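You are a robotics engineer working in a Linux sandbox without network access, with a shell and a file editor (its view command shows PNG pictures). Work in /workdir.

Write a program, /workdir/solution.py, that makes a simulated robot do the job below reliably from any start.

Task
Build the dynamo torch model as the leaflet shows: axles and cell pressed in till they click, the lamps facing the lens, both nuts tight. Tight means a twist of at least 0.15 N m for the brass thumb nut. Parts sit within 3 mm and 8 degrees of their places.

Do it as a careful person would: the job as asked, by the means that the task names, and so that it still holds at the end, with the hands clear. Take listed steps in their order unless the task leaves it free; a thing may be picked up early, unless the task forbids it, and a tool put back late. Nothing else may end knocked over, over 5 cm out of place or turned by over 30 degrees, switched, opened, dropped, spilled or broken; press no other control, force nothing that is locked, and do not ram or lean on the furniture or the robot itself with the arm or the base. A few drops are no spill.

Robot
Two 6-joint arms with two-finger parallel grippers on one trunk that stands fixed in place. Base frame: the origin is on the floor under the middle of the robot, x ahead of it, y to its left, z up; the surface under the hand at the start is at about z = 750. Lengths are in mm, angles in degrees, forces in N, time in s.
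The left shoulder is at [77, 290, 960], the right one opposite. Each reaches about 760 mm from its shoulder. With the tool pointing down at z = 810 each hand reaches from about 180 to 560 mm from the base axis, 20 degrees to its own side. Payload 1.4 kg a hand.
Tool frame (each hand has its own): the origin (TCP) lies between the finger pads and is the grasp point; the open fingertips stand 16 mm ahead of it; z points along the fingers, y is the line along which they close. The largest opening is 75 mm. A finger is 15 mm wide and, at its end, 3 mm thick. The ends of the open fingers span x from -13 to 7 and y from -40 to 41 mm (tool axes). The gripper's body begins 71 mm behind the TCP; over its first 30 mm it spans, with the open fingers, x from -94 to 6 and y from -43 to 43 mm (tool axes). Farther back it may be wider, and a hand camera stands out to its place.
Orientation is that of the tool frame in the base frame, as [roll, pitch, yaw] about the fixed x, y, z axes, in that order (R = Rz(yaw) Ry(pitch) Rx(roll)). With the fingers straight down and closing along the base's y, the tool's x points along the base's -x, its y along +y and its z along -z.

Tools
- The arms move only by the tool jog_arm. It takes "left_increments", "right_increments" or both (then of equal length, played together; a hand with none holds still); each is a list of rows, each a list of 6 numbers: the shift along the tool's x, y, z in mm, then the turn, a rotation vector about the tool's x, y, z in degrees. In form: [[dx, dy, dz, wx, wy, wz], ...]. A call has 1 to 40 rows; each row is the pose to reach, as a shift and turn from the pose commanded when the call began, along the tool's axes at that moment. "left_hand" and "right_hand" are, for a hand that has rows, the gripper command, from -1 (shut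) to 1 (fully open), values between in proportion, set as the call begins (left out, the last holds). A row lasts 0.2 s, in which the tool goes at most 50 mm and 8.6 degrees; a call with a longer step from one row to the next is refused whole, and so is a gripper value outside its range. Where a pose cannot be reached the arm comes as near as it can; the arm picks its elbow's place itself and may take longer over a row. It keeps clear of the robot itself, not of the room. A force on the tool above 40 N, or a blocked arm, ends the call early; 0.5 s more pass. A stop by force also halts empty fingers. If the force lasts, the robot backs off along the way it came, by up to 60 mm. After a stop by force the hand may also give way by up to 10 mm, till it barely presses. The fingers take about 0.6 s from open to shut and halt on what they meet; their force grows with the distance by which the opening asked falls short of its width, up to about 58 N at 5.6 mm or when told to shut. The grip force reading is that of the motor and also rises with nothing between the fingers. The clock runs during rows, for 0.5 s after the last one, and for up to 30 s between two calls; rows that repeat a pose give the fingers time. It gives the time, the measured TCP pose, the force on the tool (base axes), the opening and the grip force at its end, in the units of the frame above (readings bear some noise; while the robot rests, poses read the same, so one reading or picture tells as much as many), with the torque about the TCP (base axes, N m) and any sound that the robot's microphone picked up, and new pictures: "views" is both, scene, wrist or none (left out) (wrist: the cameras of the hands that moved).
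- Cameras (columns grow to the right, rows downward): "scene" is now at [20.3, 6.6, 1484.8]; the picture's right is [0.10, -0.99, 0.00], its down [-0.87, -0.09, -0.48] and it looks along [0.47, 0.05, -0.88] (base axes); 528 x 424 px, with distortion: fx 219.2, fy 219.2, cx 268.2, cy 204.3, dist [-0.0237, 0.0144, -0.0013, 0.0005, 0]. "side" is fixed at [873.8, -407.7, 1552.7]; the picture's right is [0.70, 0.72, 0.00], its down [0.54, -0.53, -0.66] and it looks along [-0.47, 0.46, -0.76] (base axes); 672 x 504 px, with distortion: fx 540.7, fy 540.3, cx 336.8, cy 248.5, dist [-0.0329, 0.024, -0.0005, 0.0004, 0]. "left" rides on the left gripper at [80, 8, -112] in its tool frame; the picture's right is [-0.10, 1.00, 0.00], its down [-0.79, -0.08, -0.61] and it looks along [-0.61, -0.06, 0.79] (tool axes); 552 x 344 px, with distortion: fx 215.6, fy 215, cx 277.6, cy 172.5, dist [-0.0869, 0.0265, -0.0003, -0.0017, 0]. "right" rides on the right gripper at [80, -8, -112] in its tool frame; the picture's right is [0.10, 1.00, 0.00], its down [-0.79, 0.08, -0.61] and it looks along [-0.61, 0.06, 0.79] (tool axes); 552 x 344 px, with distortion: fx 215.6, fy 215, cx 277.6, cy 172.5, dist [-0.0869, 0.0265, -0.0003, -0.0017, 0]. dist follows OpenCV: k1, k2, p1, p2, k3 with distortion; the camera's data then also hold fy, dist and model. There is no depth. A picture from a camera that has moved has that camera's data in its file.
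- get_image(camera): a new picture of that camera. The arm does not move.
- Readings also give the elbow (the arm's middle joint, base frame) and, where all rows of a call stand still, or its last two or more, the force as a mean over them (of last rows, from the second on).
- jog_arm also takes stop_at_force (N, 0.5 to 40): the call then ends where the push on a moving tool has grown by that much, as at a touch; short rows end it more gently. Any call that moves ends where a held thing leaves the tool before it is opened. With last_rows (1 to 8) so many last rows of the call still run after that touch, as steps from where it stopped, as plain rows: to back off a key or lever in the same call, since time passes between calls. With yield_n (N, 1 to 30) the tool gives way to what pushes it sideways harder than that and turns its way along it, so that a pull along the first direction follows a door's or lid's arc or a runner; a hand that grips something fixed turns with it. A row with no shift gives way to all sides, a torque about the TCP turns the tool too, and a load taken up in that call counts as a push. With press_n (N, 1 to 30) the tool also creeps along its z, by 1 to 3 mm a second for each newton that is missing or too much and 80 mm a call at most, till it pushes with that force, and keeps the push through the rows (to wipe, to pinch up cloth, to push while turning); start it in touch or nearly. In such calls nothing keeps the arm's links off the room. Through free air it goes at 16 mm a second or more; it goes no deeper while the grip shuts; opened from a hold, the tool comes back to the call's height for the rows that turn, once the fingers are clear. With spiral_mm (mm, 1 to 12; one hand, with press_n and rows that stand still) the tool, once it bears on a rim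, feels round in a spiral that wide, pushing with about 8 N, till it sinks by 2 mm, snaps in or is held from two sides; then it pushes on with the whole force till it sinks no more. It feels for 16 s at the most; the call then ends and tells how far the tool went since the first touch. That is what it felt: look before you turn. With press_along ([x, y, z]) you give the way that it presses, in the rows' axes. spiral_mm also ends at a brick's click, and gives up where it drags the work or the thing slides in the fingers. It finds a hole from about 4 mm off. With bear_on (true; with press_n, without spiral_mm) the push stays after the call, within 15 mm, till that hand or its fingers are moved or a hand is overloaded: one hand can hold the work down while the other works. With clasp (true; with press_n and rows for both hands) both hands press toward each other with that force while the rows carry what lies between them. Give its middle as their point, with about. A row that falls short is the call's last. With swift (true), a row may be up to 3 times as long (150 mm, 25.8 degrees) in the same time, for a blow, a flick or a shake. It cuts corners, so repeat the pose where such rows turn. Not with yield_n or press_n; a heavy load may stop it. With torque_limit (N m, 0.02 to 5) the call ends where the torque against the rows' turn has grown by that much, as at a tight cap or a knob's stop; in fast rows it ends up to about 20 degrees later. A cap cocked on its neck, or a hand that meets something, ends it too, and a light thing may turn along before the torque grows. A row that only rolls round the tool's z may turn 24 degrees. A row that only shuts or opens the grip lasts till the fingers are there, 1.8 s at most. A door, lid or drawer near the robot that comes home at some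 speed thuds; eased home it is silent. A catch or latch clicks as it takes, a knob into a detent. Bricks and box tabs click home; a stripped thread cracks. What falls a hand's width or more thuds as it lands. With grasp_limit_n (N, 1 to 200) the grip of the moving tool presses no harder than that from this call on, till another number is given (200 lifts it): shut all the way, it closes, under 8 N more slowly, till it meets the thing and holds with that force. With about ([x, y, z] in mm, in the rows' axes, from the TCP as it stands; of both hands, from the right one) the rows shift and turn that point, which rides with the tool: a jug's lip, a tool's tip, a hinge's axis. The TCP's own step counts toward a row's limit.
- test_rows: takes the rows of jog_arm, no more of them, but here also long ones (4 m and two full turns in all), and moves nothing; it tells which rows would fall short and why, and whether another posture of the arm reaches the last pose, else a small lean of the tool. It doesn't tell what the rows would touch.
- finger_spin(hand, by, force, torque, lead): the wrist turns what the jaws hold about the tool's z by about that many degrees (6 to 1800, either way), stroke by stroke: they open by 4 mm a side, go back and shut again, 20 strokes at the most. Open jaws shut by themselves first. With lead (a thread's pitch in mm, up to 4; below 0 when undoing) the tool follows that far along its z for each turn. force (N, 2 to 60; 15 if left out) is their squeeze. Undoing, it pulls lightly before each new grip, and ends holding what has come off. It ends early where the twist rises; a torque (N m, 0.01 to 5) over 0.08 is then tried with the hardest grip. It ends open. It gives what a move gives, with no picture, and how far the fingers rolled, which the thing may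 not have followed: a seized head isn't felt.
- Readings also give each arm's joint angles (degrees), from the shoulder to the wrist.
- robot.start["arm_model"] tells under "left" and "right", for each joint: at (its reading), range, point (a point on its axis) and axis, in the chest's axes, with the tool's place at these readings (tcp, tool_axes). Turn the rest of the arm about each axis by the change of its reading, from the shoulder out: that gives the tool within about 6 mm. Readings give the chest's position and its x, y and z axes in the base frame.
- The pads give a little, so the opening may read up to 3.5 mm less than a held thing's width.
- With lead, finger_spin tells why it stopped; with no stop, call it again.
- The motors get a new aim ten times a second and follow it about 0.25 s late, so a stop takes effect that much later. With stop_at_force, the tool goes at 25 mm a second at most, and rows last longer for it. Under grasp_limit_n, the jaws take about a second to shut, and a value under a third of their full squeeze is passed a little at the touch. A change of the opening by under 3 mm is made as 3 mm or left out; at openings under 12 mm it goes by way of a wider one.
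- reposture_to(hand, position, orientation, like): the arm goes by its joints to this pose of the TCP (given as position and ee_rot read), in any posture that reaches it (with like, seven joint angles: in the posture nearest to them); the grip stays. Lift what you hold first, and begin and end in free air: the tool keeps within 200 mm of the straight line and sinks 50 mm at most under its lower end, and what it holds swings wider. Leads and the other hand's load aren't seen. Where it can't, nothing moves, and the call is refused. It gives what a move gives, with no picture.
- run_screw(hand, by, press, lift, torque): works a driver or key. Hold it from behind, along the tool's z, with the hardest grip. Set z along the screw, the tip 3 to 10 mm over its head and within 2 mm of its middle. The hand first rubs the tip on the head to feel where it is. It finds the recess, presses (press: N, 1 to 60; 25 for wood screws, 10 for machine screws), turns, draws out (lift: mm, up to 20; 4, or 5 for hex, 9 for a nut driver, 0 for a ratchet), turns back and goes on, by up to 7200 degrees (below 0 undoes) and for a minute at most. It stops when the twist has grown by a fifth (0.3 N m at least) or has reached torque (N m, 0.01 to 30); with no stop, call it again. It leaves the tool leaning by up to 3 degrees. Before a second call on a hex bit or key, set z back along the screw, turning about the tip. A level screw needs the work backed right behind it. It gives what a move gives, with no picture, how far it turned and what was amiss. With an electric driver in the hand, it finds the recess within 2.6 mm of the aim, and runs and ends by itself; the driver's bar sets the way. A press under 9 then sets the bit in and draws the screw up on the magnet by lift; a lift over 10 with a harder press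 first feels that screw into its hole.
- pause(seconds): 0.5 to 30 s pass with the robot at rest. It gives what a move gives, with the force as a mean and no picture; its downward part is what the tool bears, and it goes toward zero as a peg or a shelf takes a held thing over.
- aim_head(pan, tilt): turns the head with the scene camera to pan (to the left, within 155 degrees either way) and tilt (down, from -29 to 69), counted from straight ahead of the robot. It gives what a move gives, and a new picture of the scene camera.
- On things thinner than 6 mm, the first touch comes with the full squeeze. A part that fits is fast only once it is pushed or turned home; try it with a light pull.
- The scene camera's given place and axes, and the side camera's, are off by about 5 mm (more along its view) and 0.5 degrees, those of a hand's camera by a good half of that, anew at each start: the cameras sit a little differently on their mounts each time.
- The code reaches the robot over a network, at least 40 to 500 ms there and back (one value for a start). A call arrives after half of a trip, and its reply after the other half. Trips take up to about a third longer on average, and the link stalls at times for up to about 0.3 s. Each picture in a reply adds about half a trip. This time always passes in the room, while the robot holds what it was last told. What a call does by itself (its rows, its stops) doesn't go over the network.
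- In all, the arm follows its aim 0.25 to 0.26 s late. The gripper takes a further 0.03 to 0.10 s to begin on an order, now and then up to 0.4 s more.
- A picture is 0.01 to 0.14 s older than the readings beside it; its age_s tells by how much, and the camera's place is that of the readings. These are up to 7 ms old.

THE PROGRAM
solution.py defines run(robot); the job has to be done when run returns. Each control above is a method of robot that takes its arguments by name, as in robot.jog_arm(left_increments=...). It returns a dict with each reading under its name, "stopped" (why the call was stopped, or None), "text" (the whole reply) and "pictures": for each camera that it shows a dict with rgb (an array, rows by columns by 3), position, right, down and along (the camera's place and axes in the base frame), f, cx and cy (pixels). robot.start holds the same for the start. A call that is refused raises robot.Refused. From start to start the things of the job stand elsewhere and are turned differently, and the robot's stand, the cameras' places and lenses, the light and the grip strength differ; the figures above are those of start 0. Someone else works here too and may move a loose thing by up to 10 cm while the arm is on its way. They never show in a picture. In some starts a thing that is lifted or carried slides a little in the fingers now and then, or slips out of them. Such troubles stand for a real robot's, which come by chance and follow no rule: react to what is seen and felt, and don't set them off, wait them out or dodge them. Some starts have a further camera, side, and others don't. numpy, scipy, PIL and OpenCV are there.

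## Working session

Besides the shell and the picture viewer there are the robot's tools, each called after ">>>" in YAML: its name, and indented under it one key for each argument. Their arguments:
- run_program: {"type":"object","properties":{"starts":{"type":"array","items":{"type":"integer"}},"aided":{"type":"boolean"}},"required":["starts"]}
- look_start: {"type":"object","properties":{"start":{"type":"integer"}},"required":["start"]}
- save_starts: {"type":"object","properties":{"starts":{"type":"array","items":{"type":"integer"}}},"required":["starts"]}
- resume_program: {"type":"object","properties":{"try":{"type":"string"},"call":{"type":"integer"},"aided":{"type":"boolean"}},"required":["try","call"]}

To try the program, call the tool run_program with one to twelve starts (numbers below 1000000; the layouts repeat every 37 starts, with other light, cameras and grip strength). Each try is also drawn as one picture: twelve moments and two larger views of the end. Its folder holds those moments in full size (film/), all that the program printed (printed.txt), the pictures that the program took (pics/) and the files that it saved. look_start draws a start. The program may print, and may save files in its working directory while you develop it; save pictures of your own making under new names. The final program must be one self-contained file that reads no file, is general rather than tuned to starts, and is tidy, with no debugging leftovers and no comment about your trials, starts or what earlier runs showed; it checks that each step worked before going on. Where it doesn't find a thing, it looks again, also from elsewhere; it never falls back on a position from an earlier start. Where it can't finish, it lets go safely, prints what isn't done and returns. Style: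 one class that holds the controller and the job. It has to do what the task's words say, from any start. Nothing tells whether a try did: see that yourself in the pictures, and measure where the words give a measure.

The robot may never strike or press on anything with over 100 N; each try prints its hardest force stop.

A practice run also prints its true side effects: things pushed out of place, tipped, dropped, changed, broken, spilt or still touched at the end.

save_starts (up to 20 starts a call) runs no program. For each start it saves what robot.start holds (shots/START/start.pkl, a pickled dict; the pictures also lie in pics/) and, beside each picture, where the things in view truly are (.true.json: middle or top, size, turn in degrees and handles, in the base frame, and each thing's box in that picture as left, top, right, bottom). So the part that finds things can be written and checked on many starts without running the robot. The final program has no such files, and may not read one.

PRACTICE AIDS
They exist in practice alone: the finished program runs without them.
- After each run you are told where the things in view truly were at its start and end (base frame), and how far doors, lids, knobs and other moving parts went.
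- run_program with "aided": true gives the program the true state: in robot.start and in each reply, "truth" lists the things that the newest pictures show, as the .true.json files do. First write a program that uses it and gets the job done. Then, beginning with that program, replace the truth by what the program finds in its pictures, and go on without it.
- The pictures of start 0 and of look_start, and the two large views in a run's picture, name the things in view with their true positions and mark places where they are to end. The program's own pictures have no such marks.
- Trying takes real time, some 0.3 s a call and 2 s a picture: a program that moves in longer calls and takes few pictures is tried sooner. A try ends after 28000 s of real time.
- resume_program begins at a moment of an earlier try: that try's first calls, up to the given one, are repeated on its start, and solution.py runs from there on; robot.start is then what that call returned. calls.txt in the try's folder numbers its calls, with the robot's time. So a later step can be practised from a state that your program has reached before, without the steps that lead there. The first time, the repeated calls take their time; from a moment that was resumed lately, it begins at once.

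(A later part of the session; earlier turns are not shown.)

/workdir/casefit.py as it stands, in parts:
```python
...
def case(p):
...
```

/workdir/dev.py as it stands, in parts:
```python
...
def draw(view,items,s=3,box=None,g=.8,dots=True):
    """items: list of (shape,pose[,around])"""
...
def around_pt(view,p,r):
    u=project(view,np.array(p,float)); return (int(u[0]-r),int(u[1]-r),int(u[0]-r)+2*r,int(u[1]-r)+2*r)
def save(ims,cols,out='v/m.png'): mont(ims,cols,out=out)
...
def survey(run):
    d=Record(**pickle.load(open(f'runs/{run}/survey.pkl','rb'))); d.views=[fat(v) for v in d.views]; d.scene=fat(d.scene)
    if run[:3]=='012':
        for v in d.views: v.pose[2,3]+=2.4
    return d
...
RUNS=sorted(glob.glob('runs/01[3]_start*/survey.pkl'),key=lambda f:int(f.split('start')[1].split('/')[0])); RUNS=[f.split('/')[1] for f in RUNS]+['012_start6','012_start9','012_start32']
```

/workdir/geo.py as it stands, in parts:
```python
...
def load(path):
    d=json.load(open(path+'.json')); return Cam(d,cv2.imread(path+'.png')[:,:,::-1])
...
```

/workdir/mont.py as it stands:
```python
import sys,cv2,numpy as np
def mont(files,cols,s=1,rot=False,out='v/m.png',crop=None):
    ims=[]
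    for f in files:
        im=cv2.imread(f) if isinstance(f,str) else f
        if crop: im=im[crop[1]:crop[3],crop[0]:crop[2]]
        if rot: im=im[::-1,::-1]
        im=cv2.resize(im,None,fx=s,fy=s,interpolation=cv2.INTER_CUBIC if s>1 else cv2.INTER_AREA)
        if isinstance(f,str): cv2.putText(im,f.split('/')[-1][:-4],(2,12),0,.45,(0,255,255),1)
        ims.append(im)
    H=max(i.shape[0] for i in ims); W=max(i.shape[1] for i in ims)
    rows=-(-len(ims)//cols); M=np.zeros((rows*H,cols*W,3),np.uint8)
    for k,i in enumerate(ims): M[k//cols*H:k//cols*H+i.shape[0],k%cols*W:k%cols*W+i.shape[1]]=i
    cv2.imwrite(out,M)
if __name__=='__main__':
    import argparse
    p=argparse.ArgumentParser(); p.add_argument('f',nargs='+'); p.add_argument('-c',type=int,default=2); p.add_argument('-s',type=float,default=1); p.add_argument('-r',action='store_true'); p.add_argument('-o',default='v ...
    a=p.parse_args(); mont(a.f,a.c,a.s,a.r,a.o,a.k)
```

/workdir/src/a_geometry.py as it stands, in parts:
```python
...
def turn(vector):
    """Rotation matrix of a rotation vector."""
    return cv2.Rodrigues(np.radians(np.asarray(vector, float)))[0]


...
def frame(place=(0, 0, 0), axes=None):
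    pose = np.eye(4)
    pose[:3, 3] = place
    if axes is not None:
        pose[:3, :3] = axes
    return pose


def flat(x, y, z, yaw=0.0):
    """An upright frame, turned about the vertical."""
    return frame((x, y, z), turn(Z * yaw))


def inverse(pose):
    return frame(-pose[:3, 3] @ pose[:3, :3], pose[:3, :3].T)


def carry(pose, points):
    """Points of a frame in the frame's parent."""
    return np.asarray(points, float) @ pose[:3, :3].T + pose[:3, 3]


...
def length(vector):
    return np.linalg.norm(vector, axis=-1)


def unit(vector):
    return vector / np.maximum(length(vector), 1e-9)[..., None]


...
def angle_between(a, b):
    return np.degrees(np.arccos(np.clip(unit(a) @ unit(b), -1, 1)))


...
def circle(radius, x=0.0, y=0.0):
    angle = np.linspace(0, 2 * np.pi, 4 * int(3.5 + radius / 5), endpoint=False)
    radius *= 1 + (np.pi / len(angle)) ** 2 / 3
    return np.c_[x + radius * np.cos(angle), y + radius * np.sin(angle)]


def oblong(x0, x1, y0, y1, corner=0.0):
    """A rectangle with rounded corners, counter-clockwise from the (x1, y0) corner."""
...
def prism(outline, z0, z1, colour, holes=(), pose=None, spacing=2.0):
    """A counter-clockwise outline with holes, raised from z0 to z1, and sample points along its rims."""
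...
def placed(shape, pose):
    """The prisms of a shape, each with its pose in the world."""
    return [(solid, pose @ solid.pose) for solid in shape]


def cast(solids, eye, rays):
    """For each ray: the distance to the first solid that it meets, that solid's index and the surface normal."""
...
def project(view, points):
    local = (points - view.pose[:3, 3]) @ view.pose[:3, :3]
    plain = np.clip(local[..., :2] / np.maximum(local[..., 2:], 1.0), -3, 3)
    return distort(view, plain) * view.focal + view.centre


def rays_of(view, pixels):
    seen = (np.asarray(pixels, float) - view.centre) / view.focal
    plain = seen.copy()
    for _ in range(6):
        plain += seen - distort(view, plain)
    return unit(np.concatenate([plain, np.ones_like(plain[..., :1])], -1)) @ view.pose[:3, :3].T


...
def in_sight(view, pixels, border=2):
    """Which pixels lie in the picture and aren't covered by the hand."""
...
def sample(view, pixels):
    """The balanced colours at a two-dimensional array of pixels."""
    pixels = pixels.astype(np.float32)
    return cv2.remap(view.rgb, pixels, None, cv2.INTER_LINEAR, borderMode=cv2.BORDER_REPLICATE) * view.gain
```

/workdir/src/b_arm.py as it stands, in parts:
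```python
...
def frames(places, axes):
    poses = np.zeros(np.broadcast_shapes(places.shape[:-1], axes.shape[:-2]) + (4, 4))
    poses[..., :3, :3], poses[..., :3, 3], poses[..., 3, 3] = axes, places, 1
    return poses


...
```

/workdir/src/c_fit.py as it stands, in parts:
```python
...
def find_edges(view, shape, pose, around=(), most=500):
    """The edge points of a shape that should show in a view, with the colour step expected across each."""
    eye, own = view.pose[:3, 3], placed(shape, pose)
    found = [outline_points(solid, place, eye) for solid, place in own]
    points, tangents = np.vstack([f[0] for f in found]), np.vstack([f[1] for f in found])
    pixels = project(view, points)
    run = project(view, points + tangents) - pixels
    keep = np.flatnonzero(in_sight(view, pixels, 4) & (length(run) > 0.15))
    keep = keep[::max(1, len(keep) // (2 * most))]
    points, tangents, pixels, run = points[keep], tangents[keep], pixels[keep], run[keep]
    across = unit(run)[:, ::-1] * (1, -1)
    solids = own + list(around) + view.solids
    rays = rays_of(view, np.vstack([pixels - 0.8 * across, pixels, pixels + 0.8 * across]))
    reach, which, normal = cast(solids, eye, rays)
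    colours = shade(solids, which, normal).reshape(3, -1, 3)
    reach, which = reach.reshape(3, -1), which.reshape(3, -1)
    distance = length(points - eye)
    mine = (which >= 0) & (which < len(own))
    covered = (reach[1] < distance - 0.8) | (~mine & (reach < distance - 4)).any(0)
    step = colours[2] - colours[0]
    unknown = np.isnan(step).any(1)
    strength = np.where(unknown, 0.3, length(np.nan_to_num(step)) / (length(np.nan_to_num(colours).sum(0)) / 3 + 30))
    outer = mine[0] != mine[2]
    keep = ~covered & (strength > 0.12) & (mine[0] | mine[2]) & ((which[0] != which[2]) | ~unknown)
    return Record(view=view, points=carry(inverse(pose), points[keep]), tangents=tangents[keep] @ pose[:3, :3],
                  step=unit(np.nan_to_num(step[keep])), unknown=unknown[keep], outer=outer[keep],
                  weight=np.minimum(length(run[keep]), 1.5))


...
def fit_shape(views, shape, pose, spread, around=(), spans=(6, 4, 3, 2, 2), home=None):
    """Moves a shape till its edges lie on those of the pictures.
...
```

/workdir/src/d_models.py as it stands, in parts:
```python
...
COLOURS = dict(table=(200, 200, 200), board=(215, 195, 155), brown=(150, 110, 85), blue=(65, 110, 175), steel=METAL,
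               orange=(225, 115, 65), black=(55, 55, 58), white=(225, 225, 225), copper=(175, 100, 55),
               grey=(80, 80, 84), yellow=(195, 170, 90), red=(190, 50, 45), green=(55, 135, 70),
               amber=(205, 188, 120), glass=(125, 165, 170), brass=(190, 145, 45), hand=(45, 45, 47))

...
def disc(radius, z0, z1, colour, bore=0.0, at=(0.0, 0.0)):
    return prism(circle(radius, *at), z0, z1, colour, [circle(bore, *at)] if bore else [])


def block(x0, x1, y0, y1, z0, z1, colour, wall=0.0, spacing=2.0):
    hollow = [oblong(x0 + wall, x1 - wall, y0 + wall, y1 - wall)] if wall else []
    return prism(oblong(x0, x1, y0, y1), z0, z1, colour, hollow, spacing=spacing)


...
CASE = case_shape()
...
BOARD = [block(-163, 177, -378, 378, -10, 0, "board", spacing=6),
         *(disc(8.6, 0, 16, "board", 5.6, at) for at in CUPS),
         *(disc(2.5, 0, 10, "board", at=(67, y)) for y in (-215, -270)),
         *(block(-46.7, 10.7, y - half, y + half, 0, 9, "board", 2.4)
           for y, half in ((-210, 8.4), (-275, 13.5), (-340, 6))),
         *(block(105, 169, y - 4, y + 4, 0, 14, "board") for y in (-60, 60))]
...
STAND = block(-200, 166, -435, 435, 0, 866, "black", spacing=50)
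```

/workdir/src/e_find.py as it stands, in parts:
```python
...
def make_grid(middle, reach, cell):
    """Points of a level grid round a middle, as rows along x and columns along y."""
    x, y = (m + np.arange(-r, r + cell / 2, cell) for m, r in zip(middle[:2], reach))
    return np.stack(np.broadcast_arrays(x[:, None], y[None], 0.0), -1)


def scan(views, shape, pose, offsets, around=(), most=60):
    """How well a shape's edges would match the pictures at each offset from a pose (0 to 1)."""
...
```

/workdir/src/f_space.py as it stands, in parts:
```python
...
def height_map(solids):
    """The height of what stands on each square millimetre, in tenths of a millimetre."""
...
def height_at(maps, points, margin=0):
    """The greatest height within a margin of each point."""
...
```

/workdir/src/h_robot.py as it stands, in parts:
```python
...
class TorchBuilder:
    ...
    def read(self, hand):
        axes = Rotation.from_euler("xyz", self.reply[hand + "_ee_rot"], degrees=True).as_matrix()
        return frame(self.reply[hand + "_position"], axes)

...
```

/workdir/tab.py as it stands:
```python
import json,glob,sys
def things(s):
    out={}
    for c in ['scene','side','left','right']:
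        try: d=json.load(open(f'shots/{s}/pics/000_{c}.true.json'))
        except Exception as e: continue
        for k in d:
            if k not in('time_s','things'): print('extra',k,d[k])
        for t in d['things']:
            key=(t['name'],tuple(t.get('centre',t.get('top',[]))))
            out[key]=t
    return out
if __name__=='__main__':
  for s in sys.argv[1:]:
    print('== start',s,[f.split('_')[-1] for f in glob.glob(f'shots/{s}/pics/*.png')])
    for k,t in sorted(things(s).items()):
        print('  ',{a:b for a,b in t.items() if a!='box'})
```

View /workdir/v/m.png

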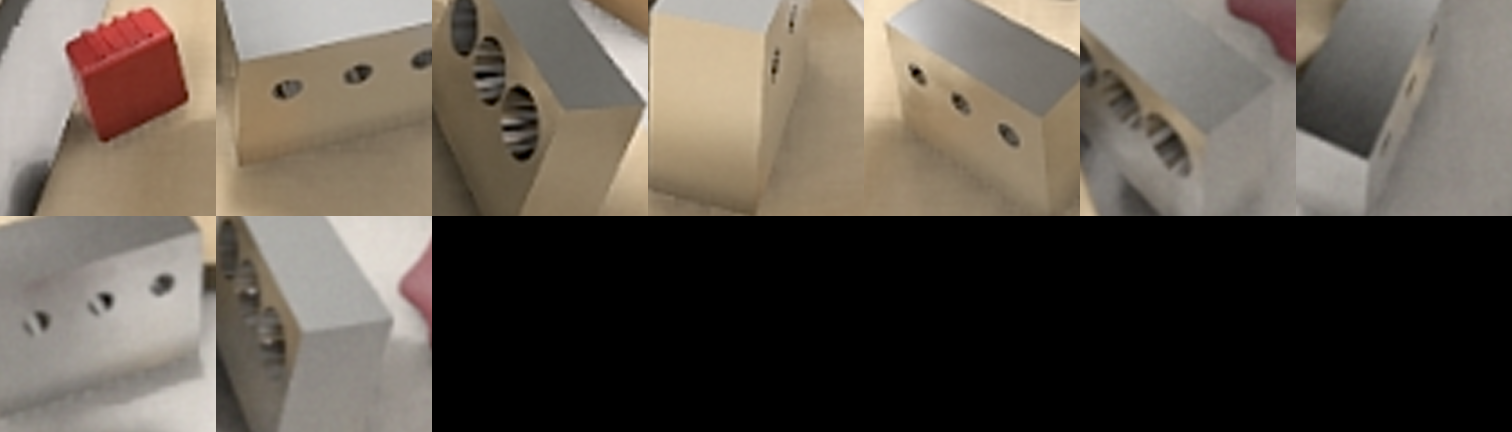

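```bash
cd /workdir && cat >> src/d_models.py <<'E'


# A part's frame lies in the middle of its underside, with the axes of the case when it is fitted.
SIDEWAYS = frame(axes=np.array([Y, Z, X]).T)
HALF_TURN, UPSIDE_DOWN = turn(Z * 180), turn(Y * 180)
ON_SIDE, ON_FACE = turn(X * 90), turn(Y * 90)
LEVER_HANDLE = flat(0, 0, 0, 199.5)


def stub(radius, x0, x1, colour, y, z):
    return prism(circle(radius, y, z), x0, x1, colour, pose=SIDEWAYS)


def arc(radius, first, last, count):
    angle = np.radians(np.linspace(first, last, count))
    return radius * np.c_[np.cos(angle), np.sin(angle)]


def lever_shape():
    outline = np.vstack([arc(11.6, 37, 323, 16), arc(69.5, -5.8, -53.2, 9), arc(83.2, -53.2, -4.8, 9),
                         arc(7, -90, 90, 7) + (118.4, 0)])
    return [prism(outline, 0, 10, "orange", [circle(4.1)], LEVER_HANDLE)]


def surface_points(shape, spacing):
    """Points on the rims and sides of a shape."""
    points = []
    for solid in shape:
        rim = solid.rim[::max(1, round(spacing / solid.spacing))]
        for z in np.linspace(solid.low[2], solid.high[2], 2 + int((solid.high[2] - solid.low[2]) / (2 * spacing))):
            points.append(carry(solid.pose, np.c_[rim, np.full(len(rim), z)]))
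    return np.vstack(points)


def make_kind(name, shape, holds, round=False, twins=(), lookalikes=(), lying=(), colour=None, bore=0.0):
    """A kind of part.

    holds are the places where it can be pinched. twins are the turns that leave it the same, lookalikes those that
    only its details tell apart, and lying those that bring it to its other ways of resting.
    """
    points = surface_points(shape, 4 if len(shape[0].rim) < 150 else 8)
    low, high = points.min(0), points.max(0)
    middle = (low + high) / 2

    def about_middle(turns):
        return [frame(middle - axes @ middle, axes) for axes in (np.eye(3), *turns)]

    return Record(name=name, shape=shape, holds=holds, round=round, points=points, middle=middle, height=high[2],
                  radius=length(points - middle).max(), twins=about_middle(twins), lookalikes=about_middle(lookalikes),
                  attitudes=[np.eye(3), *lying], colour=colour or shape[0].colour, bore=bore, grips=None)


def hold(width, axis, across, heights, pose=None):
    """Two faces that lie a width apart along x or y: their extent the other way, and upward."""
    return Record(width=width, across=across, heights=heights,
                  pose=(np.eye(4) if pose is None else pose) @ flat(0, 0, 0, 90 * (axis == "x")))


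def wheel(name, radius, height, colour, bore=0.0, shape=None, lying=(ON_FACE,)):
    return make_kind(name, shape or [disc(radius, 0, height, colour, bore)], [hold(2 * radius, "y", (0, 0), (0, height))],
                     round=True, twins=[UPSIDE_DOWN], lying=lying, colour=colour, bore=bore)


def box_holds(length_x, length_y, height):
    return [hold(length_x, "x", (-length_y / 2, length_y / 2), (0, height)),
            hold(length_y, "y", (-length_x / 2, length_x / 2), (0, height))]


AXLE = wheel("axle", 4, 54, "steel")
COIL = wheel("coil", 22, 11, "copper", 4.1, [disc(22, 0, 1.6, "grey"), disc(20, 1.6, 9.4, "copper"),
                                             disc(22, 9.4, 11, "grey", 4.1), disc(18.2, -0.05, 11.05, "copper", 8.8)])
BLACK_PINION = wheel("black pinion", 11.4, 24, "black", 4.3)
WHITE_PINION = wheel("white pinion", 11.2, 14, "white", 4.3)
FLYWHEEL = wheel("flywheel", 26.8, 12, "steel", 4.1)
SLEEVE = wheel("sleeve", 7.9, 48, "black", 3.3)
LEVER = make_kind("lever", lever_shape(), [hold(14, "y", (14, 66), (0, 10), LEVER_HANDLE),
                                           hold(14, "y", (86, 118), (0, 10), LEVER_HANDLE)],
                  lying=[UPSIDE_DOWN], bore=4.1)
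GEAR = make_kind("yellow gear", [disc(42, 0, 8, "yellow"), disc(11, 8, 19, "yellow", 4.1)],
                 [hold(22, "y", (0, 0), (8, 19))], round=True, bore=4.1)
SWITCH = make_kind("switch", [block(-12, 12, -7, 7, 0, 20, "red"),
                              *(block(x - 1, x + 1, -6, 6, 20, 21, "red") for x in (-7.5, -2.5, 2.5, 7.5))],
                   box_holds(24, 14, 20), twins=[HALF_TURN], lookalikes=[UPSIDE_DOWN], lying=[ON_SIDE, ON_FACE])
CELL = make_kind("cell", [disc(11, 0, 27, "green"), disc(7, 27, 28, "silver")], [hold(22, "y", (0, 0), (0, 27))],
                 round=True, lookalikes=[UPSIDE_DOWN], lying=[ON_FACE])
LAMP_BOARD = make_kind("lamp board", [block(-5, 5, -25, 25, 0, 10, "black"), block(-1.5, 1.5, -25, 25, 10, 40, "green"),
                                      *(stub(3.9, 1.5, 11.7, "white", y, 25) for y in (-15, 0, 15))],
                       [hold(50, "y", (-1.5, 1.5), (0, 40))], lying=[ON_FACE, ON_FACE.T], colour="green")
REFLECTOR = make_kind("reflector", [block(-10, 10, -25, 25, 0, 36, "steel"),
                                    *(stub(6.7, 10, 10.1, "hole", y, 24.2) for y in (-15, 0, 15)),
                                    *(stub(2.9, -10.1, -10, "hole", y, 24.2) for y in (-15, 0, 15))],
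                      box_holds(20, 50, 36), lookalikes=[HALF_TURN, UPSIDE_DOWN, HALF_TURN @ UPSIDE_DOWN],
                      lying=[ON_FACE])
LENS = make_kind("lens", [block(-2.5, 2.5, -25, 25, 0, 40, "amber")], box_holds(5, 50, 40),
                 twins=[HALF_TURN, UPSIDE_DOWN, HALF_TURN @ UPSIDE_DOWN], lying=[ON_FACE])
COVER = make_kind("cover", [prism(oblong(-110, 110, -27, 27, 12), 0, 5, "glass", [circle(3.5, x) for x in (-95.5, 95.5)])],
                  [hold(54, "y", (-60, 60), (0, 5))], twins=[HALF_TURN, UPSIDE_DOWN, HALF_TURN @ UPSIDE_DOWN])
NUT = make_kind("nut", [disc(11.5, 4, 12, "brass", 3), disc(5.5, 0, 4, "brass")], [hold(23, "y", (0, 0), (4, 12))],
                round=True, lying=[ON_FACE, UPSIDE_DOWN], bore=3.0)
E
python - <<'E'
s=open('/workdir/src/d_models.py').read()
s=s.replace('hand=(45, 45, 47))','hand=(45, 45, 47),\n               hole=(60, 58, 55), silver=(170, 170, 170))')
open('/workdir/src/d_models.py','w').write(s)
s=open('/workdir/src/c_fit.py').read()
s=s.replace('''    outer = mine[0] != mine[2]
    keep = ~covered & (strength > 0.12) & (mine[0] | mine[2]) & ((which[0] != which[2]) | ~unknown)
    return Record(view=view, points=carry(inverse(pose), points[keep]), tangents=tangents[keep] @ pose[:3, :3],
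                  step=unit(np.nan_to_num(step[keep])), unknown=unknown[keep], outer=outer[keep],
                  weight=np.minimum(length(run[keep]), 1.5))''','''    normal = normal.reshape(3, -1, 3)
    crease = (which[0] != which[2]) | ((normal[0] * normal[2]).sum(1) < 0.7)
    mirrored = (np.isnan(colours[..., 0]) & (normal[..., 2] < 0.5))[::2].any(0) & (mine[0] != mine[2])
    keep = ~covered & (strength > 0.12) & (mine[0] | mine[2]) & crease
    return Record(view=view, points=carry(inverse(pose), points[keep]), tangents=tangents[keep] @ pose[:3, :3],
                  step=unit(np.nan_to_num(step[keep])), unknown=unknown[keep],
                  weight=(np.minimum(length(run), 1.5) * np.where(mirrored, 0.4, 1))[keep])''')
open('/workdir/src/c_fit.py','w').write(s)
E
cat > src/g_parts.py <<'E'


# ---------------------------------------------------------------- finding parts

LEVELS = (5, 11, 19, 33)


def tint(colours):
    """A colour's hue and saturation, whatever its brightness."""
    logs = np.log(np.asarray(colours, np.float32) + 15)
    return logs[..., ::2] - logs[..., 1:2]


def board_gain(views, board, case):
    """The gains that make a camera show the board in its standard colour."""
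    grid = carry(board, make_grid((0, 0), (150, 360), 8))
    bare = (np.abs(carry(inverse(case), grid)[..., :2]) > (170, 95)).any(-1)
    seen = []
    for view in views:
        pixels = project(view, grid)
        shown = in_sight(view, pixels) & bare
        if shown.sum() > 50:
            seen.append(np.percentile(sample(view, pixels)[shown] / view.gain, 75, axis=0))
    return (COLOURS["board"] / np.median(seen, axis=0)).astype(np.float32)


def strangeness(view, solids):
    """At every other pixel: how unlike the bare ground it is (0 to 1), or NaN where a known thing covers it."""
    rows, columns = view.rgb.shape[:2]
    pixels = np.stack(np.meshgrid(np.arange(0.5, columns, 2), np.arange(0.5, rows, 2)), -1)
    _, which, normal = cast(solids, view.pose[:3, 3], rays_of(view, pixels.reshape(-1, 2)))
    ground = np.array([COLOURS[solid.colour] for solid, _ in solids] + [COLOURS["table"]], np.float32)[which]
    bare = (which < 0) | ((normal[:, 2] > 0.9) & np.array([len(s.rim) > 200 for s, _ in solids])[which])
    ground, bare = ground.reshape(pixels.shape[:2] + (3,)), bare.reshape(pixels.shape[:2])
    colours = sample(view, pixels)
    light = np.log((colours.sum(-1) + 30) / (ground.sum(-1) + 30))
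    grain = np.abs(light - cv2.blur(light, (3, 3)))
    strange = np.maximum.reduce([(length(tint(colours) - tint(ground)) - 0.08) / 0.12, (-light - 0.6) / 0.5,
                                 (cv2.blur(grain, (3, 3)) - 0.03) / 0.08])
    bare = cv2.erode((bare & in_sight(view, pixels, 0)).astype(np.uint8), np.ones((2, 2), np.uint8)) > 0
    return np.where(bare, np.clip(strange, 0, 1), np.nan).astype(np.float32)


def evidence(views, solids, grid):
    """For points at several levels over a grid: how much all pictures agree on a thing there, and its colour."""
    points = np.concatenate([grid + Z * level for level in LEVELS])
    total, seen, colour = 0, 0.3, 0
    for view in views:
        pixels = project(view, points)
        strange = cv2.remap(strangeness(view, solids), (pixels / 2 - 0.25).astype(np.float32), None, cv2.INTER_NEAREST,
                            borderValue=np.nan)
        weight = np.isfinite(strange) * np.minimum(280 / length(points - view.pose[:3, 3]), 1) ** 3
        strange = weight * np.nan_to_num(strange)
        total, seen, colour = total + strange, seen + weight, colour + strange[..., None] * sample(view, pixels)
    shape = (len(LEVELS),) + grid.shape[:2]
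    return (total / seen).reshape(shape), (colour / (total[..., None] + 1e-6)).reshape(shape + (3,))


def likeness(colours, name):
    """How much colours are like a named one (0 to 1)."""
    wanted = np.array(COLOURS["silver" if name == "steel" else name], np.float32)
    vivid = length(tint(wanted))
    hue = length(tint(colours) - tint(wanted)) / (0.15 + 0.35 * vivid + 0.1 * (name == "black"))
    light = np.log((colours.sum(-1) + 60) / (wanted.sum() + 60)) / (0.4 if name == "black" else 0.8)
    return np.exp(-(hue ** 2 + (np.maximum(light, 0) if name == "black" else light) ** 2) / 2)


def likely_places(kind, strange, colour, grid, count):
    """The places on a grid that look most like a kind of part."""
    cell = length(grid[1, 0, :2] - grid[0, 0, :2])
    merit = (strange ** 2 * likeness(colour, kind.colour)).max(0).astype(np.float32)
    merit = cv2.GaussianBlur(merit, None, min(0.4 * kind.radius, 0.5 * kind.radius ** 0.8 + 2) / cell)
    places = []
    for _ in range(count):
        best = np.unravel_index(merit.argmax(), merit.shape)
        if merit[best] > 0.04:
            places.append(grid[best])
        merit[length(grid[..., :2] - grid[best][:2]) < 0.7 * kind.radius + 10] = 0
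    return places


def settled(kind, axes, middles, ground):
    """The poses in which a part with these axes touches the ground, with its middle over each place."""
    offsets = (kind.points - kind.middle) @ axes.T
    points = middles[:, None] * (1, 1, 0) + offsets
    lift = (height_at(ground, points) - points[..., 2]).max(1)
    return frames(middles * (1, 1, 0) + lift[:, None] * Z - axes @ kind.middle, axes)


def attitudes(kind, place, ground):
    """The ways in which a part could rest at a place: flat, or leaning from the edge of what it lies on."""
    ring = np.c_[arc(0.8 * kind.radius, 0, 345, 24), np.zeros(24)]
    slope = height_at(ground, place + ring) @ ring / length(ring).sum()
    leans = [np.eye(3)]
    if 0.6 < length(slope) < 6 and kind.radius < 50:
        leans += [turn(np.cross(unit(slope), Z) * angle) for angle in (18, 34)]
    for axes in kind.attitudes:
        period = 180 if len(kind.twins + kind.lookalikes) > 2 else 360
        for yaw in [0] if kind.round and abs(axes[2, 2]) > 0.9 else np.arange(0, period, 15 if kind.radius < 50 else 7.5):
            for lean in leans[:3 if kind.round and abs(axes[2, 2]) > 0.9 else 2]:
                yield lean @ turn(Z * yaw) @ axes


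def colour_match(views, kind, pose, around):
    """How much the pictures show a part's own colours where it should be (0 to 1)."""
    own, match, count = placed(kind.shape, pose), 0.0, 1e-6
    points = carry(pose, kind.middle + (kind.points - kind.middle) * 0.85)[::1 + len(kind.points) // 80]
    for view in views:
        eye, pixels = view.pose[:3, 3], project(view, points)
        which = cast(own + list(around) + view.solids, eye, unit(points - eye))[1]
        colours = sample(view, pixels[None])[0]
        for number, (solid, _) in enumerate(own):
            shown = (which == number) & in_sight(view, pixels)
            match += 0.7 * shown.sum() if solid.colour == "steel" else likeness(colours[shown], solid.colour).sum()
            count += shown.sum()
    return match / count


def nearest_views(views, point, count):
    """The closest pictures of a point, from directions that differ."""
    around = point + 18 * np.array([X, -X, Y, -Y])
    left = [view for view in views if in_sight(view, project(view, around)).sum() >= 3
            and np.isinf(cast(placed([STAND], np.eye(4)), view.pose[:3, 3], unit(point - view.pose[:3, 3])[None])[0][0])]
    chosen = []
    while left and len(chosen) < count:
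        def merit(view):
            sight = view.pose[:3, 3] - point
            return 3 * min([angle_between(sight, v.pose[:3, 3] - point) for v in chosen] + [30]) - length(sight)
        chosen.append(left.pop(int(np.argmax([merit(view) for view in left]))))
    return chosen


def near(solids, point, reach):
    """The solids that come within reach of a point."""
    def distance(solid, pose):
        local = carry(inverse(pose), point)
        return length(local - np.clip(local, solid.low, solid.high))

    return [item for item in solids if distance(*item) < reach]


def refine(views, kind, pose, around, spread=(4, 4, 2, 8, 8, 10), spans=(4, 3, 2, 2)):
    """Fits a part to the pictures, with its details the right way round, and rates the fit."""
    middle = frame(kind.middle)
    shape = [Record(**{**vars(solid), "pose": inverse(middle) @ solid.pose}) for solid in kind.shape]
    fit = fit_shape(views, shape, pose @ middle, spread, around, spans)
    fits = [fit] + [fit_shape(views, shape, fit.pose @ inverse(middle) @ other @ middle, spread, around, spans[-2:])
                    for other in kind.lookalikes[1:]]
    fit = max(fits, key=lambda f: f.count * (f.share - 0.2))
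    fit.pose = fit.pose @ inverse(middle)
    fit.match = colour_match(views, kind, fit.pose, around)
    fit.merit = fit.share * min(1, fit.match / 0.55) * min(1, fit.count / 40)
    return fit


def recognise(views, kind, place, solids, ground):
    """The best fit of a part that rests near a place."""
    views, around = nearest_views(views, place + 10 * Z, 3), near(solids, place, kind.radius + 90)
    reach = 9 + 0.15 * kind.radius
    middles, guesses = place + make_grid((0, 0), (reach, reach), 2.5).reshape(-1, 3), []
    for axes in attitudes(kind, place, ground):
        poses = settled(kind, axes, middles, ground)
        pose = poses[len(poses) // 2]
        scores = scan(views, kind.shape, pose, poses[:, :3, 3] - pose[:3, 3], around, 25)
        guesses.append((scores.max(), poses[scores.argmax()]))
    guesses.sort(key=lambda guess: -guess[0])
    return max((refine(views, kind, pose, around) for _, pose in guesses[:4]), key=lambda fit: fit.merit)
E
cat > t17.py <<'E'
from dev import *
def prep(run):
    d=survey(run); ar=placed(CASE,d.case)+placed([STAND],np.eye(4))
    for V in (d.views[:len(d.views)//2],d.views[len(d.views)//2:]):
        g=board_gain(V,d.board,d.case)
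        for v in V: v.gain=g
    d.board=fit_shape(d.views[14:24]+d.views[38:],BOARD,d.board,ON_LEVEL,ar).pose
    d.solids=placed(BOARD,d.board)+ar
    d.ground=height_map(placed(BOARD[:1],d.board)+placed(CASE[:2],d.case))
    d.grid=carry(d.board,make_grid((20,-10),(235,480),3)); d.grid[...,2]=height_at(d.ground,d.grid)
    return d
if __name__=='__main__':
  ims=[]
  for run in RUNS[:2]+RUNS[7:9]+RUNS[-2:]:
    d=prep(run); t=time.time()
    s,c=evidence(d.views,d.solids,d.grid); print(time.time()-t)
    k=s.argmax(0); I,J=np.indices(k.shape); im=c[k,I,J]*s.max(0)[...,None]**2+np.array([0,0,90])*(1-s.max(0)[...,None]**2)
    ims.append(cv2.resize(np.clip(im,0,255).astype(np.uint8)[::-1,::-1,::-1].copy(),None,fx=2,fy=2))
  save(ims,2)
E
time python t17.py
```

```text
6.359072923660278
6.344804286956787
6.3512701988220215
6.509289741516113
6.475721836090088
6.463792085647583
real	0m41.900s
user	0m41.974s
sys	0m0.392s
```

View /workdir/v/m.png

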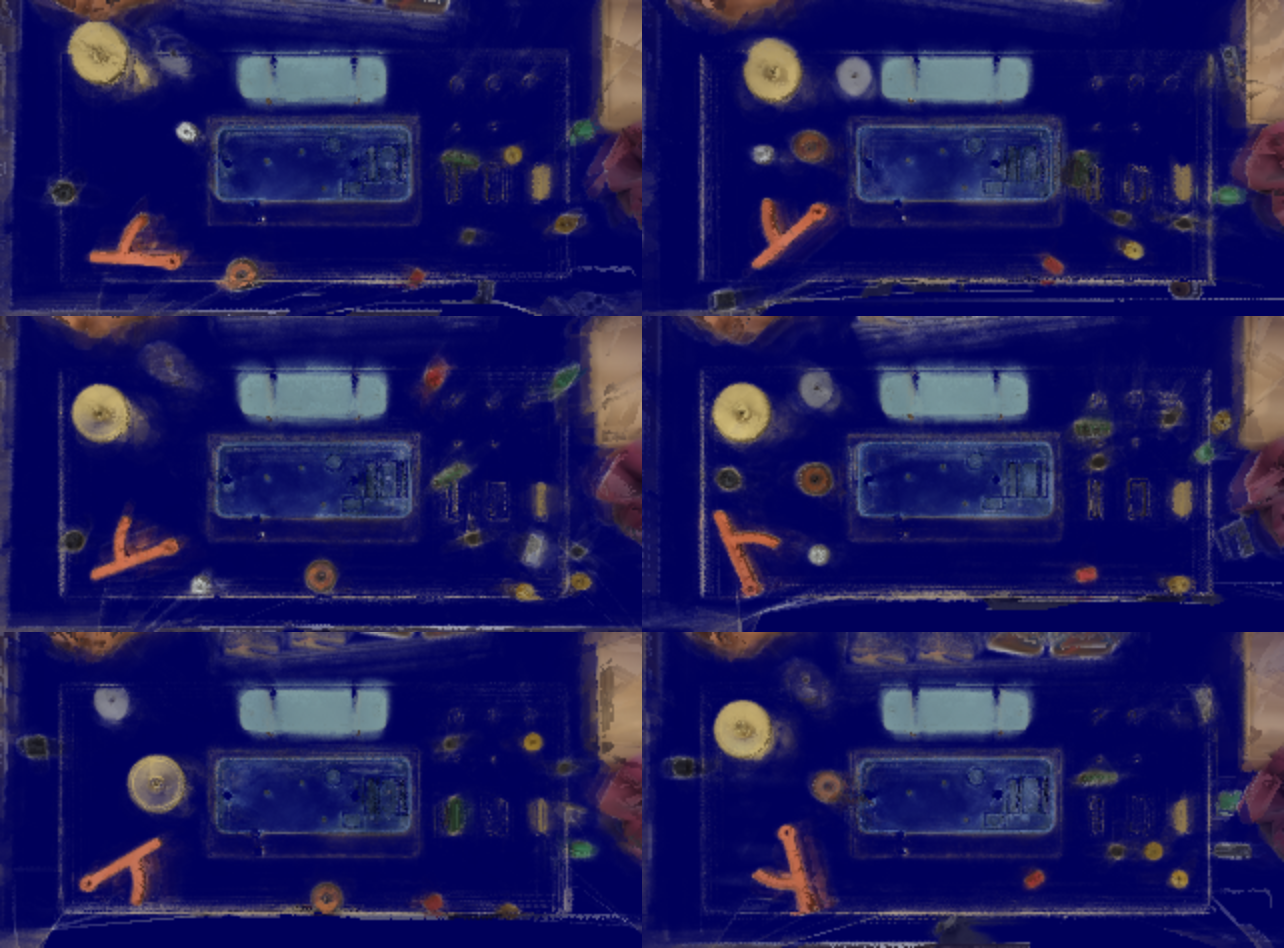

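```bash
cd /workdir && cat > t18.py <<'E'
import os; os.environ['OPENBLAS_NUM_THREADS']='1'
from t17 import *
from tab import things
cv2.setNumThreads(1)
NAMES={'lever':'toothed lever','coil':'copper coil','white pinion':'short white pinion','flywheel':'model flywheel','sleeve':'spacer sleeve','switch':'red switch block','reflector':'model reflector','lens':'model lens','cover':'clear cover','axle':'steel axle'}
def truth(d,run):
    T=things(int(run.split('start')[1])%37); tc=[t for k,t in T.items() if 'case' in k[0]][0]; W=d.case@inverse(flat(*tc['centre'][:2],760,tc['yaw']))
    return [(k[0],carry(W,k[1]),t) for k,t in T.items()]
def detect(d):
    s,c=evidence(d.views,d.solids,d.grid); s*=height_at(height_map(placed(CLUTTER,d.board)+placed([STAND],np.eye(4))),d.grid)<770
    solids=list(d.solids); out=[]
    for kind,n in((LEVER,1),(GEAR,1),(COIL,1),(SWITCH,1),(CELL,1),(LAMP_BOARD,1),(NUT,2),(BLACK_PINION,1),(SLEEVE,2),(WHITE_PINION,1),(FLYWHEEL,1),(REFLECTOR,1)):
        t=time.time(); fits=[]
        for p in likely_places(kind,s,c,d.grid,n+5):
            fits.append(recognise(d.views,kind,p,solids,d.ground)); fits[-1].rank=len(fits)
            if sum(f.merit>.62 for f in fits)>=n: break
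        fits.sort(key=lambda f:-f.merit)
        for f in fits[:n]:
            out.append((kind,f,fits[n].merit if len(fits)>n else 0,time.time()-t)); own=placed(kind.shape,f.pose); solids+=own
            s*=height_at(height_map(own),d.grid,6)<=750.5
    return out
if __name__=='__main__':
  for run in [RUNS[int(a)] for a in sys.argv[1:]]:
    d=prep(run); T=truth(d,run); out=detect(d); line=''
    for kind,f,second,t in out:
        m=carry(f.pose,kind.middle); e=[length(m-p) for n,p,_ in T if n==NAMES.get(kind.name,kind.name)]
        line+=' %s:%.2f/%.2f#%d%s t%.0f'%(kind.name[:4],f.merit,second,f.rank,'' if not e else ' e%.0f'%min(e),np.degrees(np.arccos(f.pose[2,2])))+';'
    print(run[4:],line,'%.0fs'%time.process_time(),flush=True)
    pickle.dump([(k.name,f) for k,f,_,_ in out],open(f'runs/{run}/det.pkl','wb'))
E
(python t18.py 0 1 2 3 4 5 6 > /tmp/a.txt 2>&1 & python t18.py 7 8 9 10 11 12 13 14 > /tmp/b.txt 2>&1; wait); cat /tmp/a.txt /tmp/b.txt
```

```text
start0  leve:0.70/0.00#1 e1 t1; yell:0.46/0.15#1 e2 t3; coil:0.65/0.00#1 e1 t1; swit:0.78/0.00#1 e4 t3; cell:0.52/0.35#1 t95; lamp:0.42/0.10#1 e1 t1; nut:0.62/0.26#7 t1; nut:0.55/0.26#2 t114; blac:0.51/0.42#3 e647 t87; slee:0.59/0.28#3 e2 t0; slee:0.34/0.28#6 e794 t102; whit:0.53/0.31#1 e3 t8; flyw:0.82/0.00#1 e3 t0; refl:0.45/0.41#3 e516 t91; 23s
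start1  leve:0.82/0.00#1 e1 t0; yell:0.51/0.16#1 e3 t1; coil:0.60/0.17#1 e1 t1; swit:0.65/0.00#1 e4 t99; cell:0.57/0.30#1 t101; lamp:0.51/0.09#1 e1 t0; nut:0.62/0.41#5 t141; nut:0.54/0.41#4 t101; blac:0.75/0.00#1 e2 t90; slee:0.54/0.27#6 e2 t5; slee:0.28/0.27#3 e378 t76; whit:0.59/0.21#4 e2 t16; flyw:0.77/0.00#1 e2 t0; refl:0.48/0.31#3 e20 t90; 47s
start2  leve:0.74/0.00#1 e3 t1; yell:0.42/0.17#1 e1 t3; coil:0.72/0.00#1 e1 t2; swit:0.81/0.00#1 e3 t0; cell:0.72/0.00#1 t6; lamp:0.53/0.10#1 e2 t1; nut:0.59/0.45#2 t88; nut:0.46/0.45#5 t89; blac:0.50/0.30#1 e3 t6; slee:0.75/0.50#6 e1 t1; slee:0.74/0.50#4 e3 t1; whit:0.54/0.31#1 e1 t10; flyw:0.70/0.00#1 e3 t2; refl:0.33/0.29#3 e237 t24; 69s
start3  leve:0.67/0.00#1 e2 t0; yell:0.39/0.15#1 e1 t6; coil:0.58/0.15#1 e0 t1; swit:0.70/0.00#1 e1 t1; cell:0.69/0.00#1 t3; lamp:0.40/0.09#6 e3 t0; nut:0.61/0.34#1 t4; nut:0.38/0.34#2 t91; blac:0.52/0.49#3 e7 t79; slee:0.77/0.44#3 e328 t89; slee:0.63/0.44#7 e1 t1; whit:0.56/0.34#1 e1 t2; flyw:0.85/0.00#1 e1 t1; refl:0.51/0.51#1 e371 t8; 91s
start4  leve:0.63/0.00#1 e2 t3; yell:0.45/0.15#1 e1 t2; coil:0.69/0.00#1 e1 t1; swit:0.60/0.21#1 e4 t179; cell:0.27/0.15#1 t7; lamp:0.38/0.09#1 e3 t2; nut:0.42/0.36#1 t85; nut:0.38/0.36#7 t46; blac:0.66/0.00#1 e4 t89; slee:0.43/0.18#2 e4 t2; slee:0.40/0.18#1 e6 t2; whit:0.53/0.22#1 e3 t5; flyw:0.71/0.00#1 e1 t1; refl:0.47/0.34#1 e5 t0; 116s
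start5  leve:0.54/0.22#1 e3 t1; yell:0.34/0.11#1 e2 t8; coil:0.77/0.00#1 e2 t1; swit:0.64/0.00#1 e1 t8; cell:0.58/0.15#1 t4; lamp:0.40/0.10#1 e3 t6; nut:0.49/0.34#2 t86; nut:0.48/0.34#1 t4; blac:0.55/0.42#1 e3 t97; slee:0.79/0.06#3 e4 t0; slee:0.74/0.06#2 e3 t1; whit:0.59/0.24#4 e3 t7; flyw:0.65/0.00#1 e1 t4; refl:0.60/0.41#1 e4 t2; 144s
start7  leve:0.81/0.00#1 e2 t0; yell:0.48/0.12#1 e2 t7; coil:0.76/0.00#1 e1 t2; swit:0.75/0.00#1 e2 t3; cell:0.54/0.12#1 t4; lamp:0.47/0.09#1 e2 t1; nut:0.58/0.30#2 t4; nut:0.56/0.30#1 t3; blac:0.55/0.33#1 e2 t3; slee:0.40/0.32#7 e136 t106; slee:0.36/0.32#2 e170 t95; whit:0.48/0.23#1 e1 t9; flyw:0.79/0.00#1 e1 t1; refl:0.54/0.50#3 e310 t93; 167s
start8  leve:0.66/0.00#1 e2 t1; yell:0.47/0.10#1 e2 t5; coil:0.62/0.00#1 e1 t1; swit:0.49/0.48#1 e1 t92; cell:0.72/0.00#1 t179; lamp:0.51/0.10#1 e2 t1; nut:0.61/0.54#2 t3; nut:0.56/0.54#3 t3; blac:0.49/0.40#1 e2 t5; slee:0.81/0.15#1 e3 t0; slee:0.78/0.15#3 e3 t0; whit:0.55/0.42#1 e2 t3; flyw:0.36/0.34#1 e618 t87; refl:0.41/0.35#1 e438 t11; 26s
start10  leve:0.75/0.00#1 e3 t1; yell:0.43/0.17#1 e1 t6; coil:0.74/0.00#1 e2 t1; swit:0.71/0.00#1 e2 t175; cell:0.67/0.00#1 t3; lamp:0.45/0.11#1 e1 t1; nut:0.59/0.47#7 t5; nut:0.53/0.47#1 t6; blac:0.46/0.34#1 e2 t92; slee:0.81/0.14#1 e2 t1; slee:0.78/0.14#3 e1 t0; whit:0.52/0.25#1 e1 t13; flyw:0.84/0.00#1 e2 t1; refl:0.48/0.44#3 e603 t6; 48s
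start11  leve:0.89/0.00#1 e2 t0; yell:0.66/0.00#1 e3 t1; coil:0.76/0.00#1 e2 t1; swit:0.73/0.00#1 e2 t178; cell:0.49/0.25#1 t102; lamp:0.46/0.09#1 e3 t1; nut:0.71/0.30#1 t4; nut:0.43/0.30#2 t76; blac:0.53/0.28#1 e3 t6; slee:0.82/0.33#3 e4 t1; slee:0.61/0.33#2 e4 t1; whit:0.49/0.23#1 e2 t13; flyw:0.90/0.00#1 e2 t1; refl:0.77/0.38#2 e4 t1; 70s
start12  leve:0.80/0.00#1 e2 t0; yell:0.50/0.18#1 e4 t6; coil:0.72/0.00#1 e3 t1; swit:0.76/0.00#1 e2 t179; cell:0.62/0.19#1 t5; lamp:0.42/0.09#1 e3 t1; nut:0.50/0.42#2 t177; nut:0.46/0.42#5 t102; blac:0.59/0.23#1 e5 t3; slee:0.79/0.00#2 e3 t0; slee:0.69/0.00#1 e3 t2; whit:0.49/0.25#1 e4 t10; flyw:0.77/0.00#1 e3 t2; refl:0.54/0.38#1 e2 t179; 93s
start13  leve:0.84/0.00#1 e4 t1; yell:0.81/0.00#1 e4 t0; coil:0.66/0.00#1 e2 t2; swit:0.59/0.38#1 e3 t80; cell:0.49/0.15#1 t3; lamp:0.11/0.09#5 e275 t103; nut:0.58/0.28#1 t3; nut:0.45/0.28#2 t4; blac:0.44/0.34#1 e1 t7; slee:0.75/0.32#2 e3 t1; slee:0.62/0.32#6 e442 t95; whit:0.43/0.20#1 e2 t8; flyw:0.38/0.30#6 e139 t73; refl:0.58/0.37#5 e3 t1; 118s
start6  leve:0.77/0.00#1 e2 t1; yell:0.47/0.16#1 e4 t5; coil:0.52/0.12#1 e3 t4; swit:0.57/0.34#1 e3 t79; cell:0.67/0.00#1 t98; lamp:0.60/0.09#1 e1 t1; nut:0.64/0.50#2 t4; nut:0.52/0.50#5 t73; blac:0.56/0.54#1 e4 t5; slee:0.91/0.19#2 e1 t1; slee:0.78/0.19#3 e1 t0; whit:0.40/0.26#4 e572 t100; flyw:0.75/0.00#1 e1 t1; refl:0.55/0.51#4 e410 t86; 144s
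start9  leve:0.88/0.00#1 e2 t1; yell:0.40/0.15#1 e2 t3; coil:0.17/0.09#5 e522 t82; swit:0.75/0.00#1 e3 t178; cell:0.52/0.19#1 t87; lamp:0.39/0.07#1 e2 t3; nut:0.62/0.21#2 t1; nut:0.40/0.21#1 t0; blac:0.61/0.47#1 e2 t87; slee:0.79/0.00#2 e1 t1; slee:0.69/0.00#1 e2 t2; whit:0.27/0.19#4 e494 t86; flyw:0.68/0.00#1 e2 t1; refl:0.41/0.36#5 e451 t26; 167s
start32  leve:0.88/0.00#1 e2 t1; yell:0.43/0.15#1 e1 t3; coil:0.75/0.00#1 e1 t2; swit:0.57/0.28#1 e2 t1; cell:0.38/0.14#1 t91; lamp:0.64/0.00#1 e1 t0; nut:0.53/0.27#2 t1; nut:0.33/0.27#1 t95; blac:0.66/0.00#1 e1 t90; slee:0.77/0.29#5 e1 t90; slee:0.55/0.29#4 e266 t91; whit:0.40/0.40#1 e58 t90; flyw:0.46/0.44#5 e396 t86; refl:0.46/0.46#1 e280 t86; 187s
```

```bash
cd /workdir && cat > t19.py <<'E'
from t18 import *
K={k.name:k for k in(LEVER,GEAR,COIL,SWITCH,CELL,LAMP_BOARD,NUT,BLACK_PINION,SLEEVE,WHITE_PINION,FLYWHEEL,REFLECTOR)}
ims=[]; names=sys.argv[1].split(',')
for run in [RUNS[int(a)] for a in sys.argv[2:]]:
    d=prep(run)
    for n,f in pickle.load(open(f'runs/{run}/det.pkl','rb')):
        if n in names:
            k=K[n]; m=carry(f.pose,k.middle); V=nearest_views(d.views,m,2)
            for v in V[:2]:
                r=int(max(22,k.radius*1.5*215/length(v.pose[:3,3]-m))); im=draw(v,[(k.shape,f.pose,near(d.solids,m,100))],63/r,around_pt(v,m,r))[::-1,::-1].copy()
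                cv2.putText(im,'%s %s %.2f'%(run[9:],n[:4],f.merit),(2,10),0,.35,(255,0,0)); ims.append(im)
save(ims,12)
E
python t19.py nut,cell,sleeve,reflector 0 1 2 3 4 5 6
```

```text
(no output)
```

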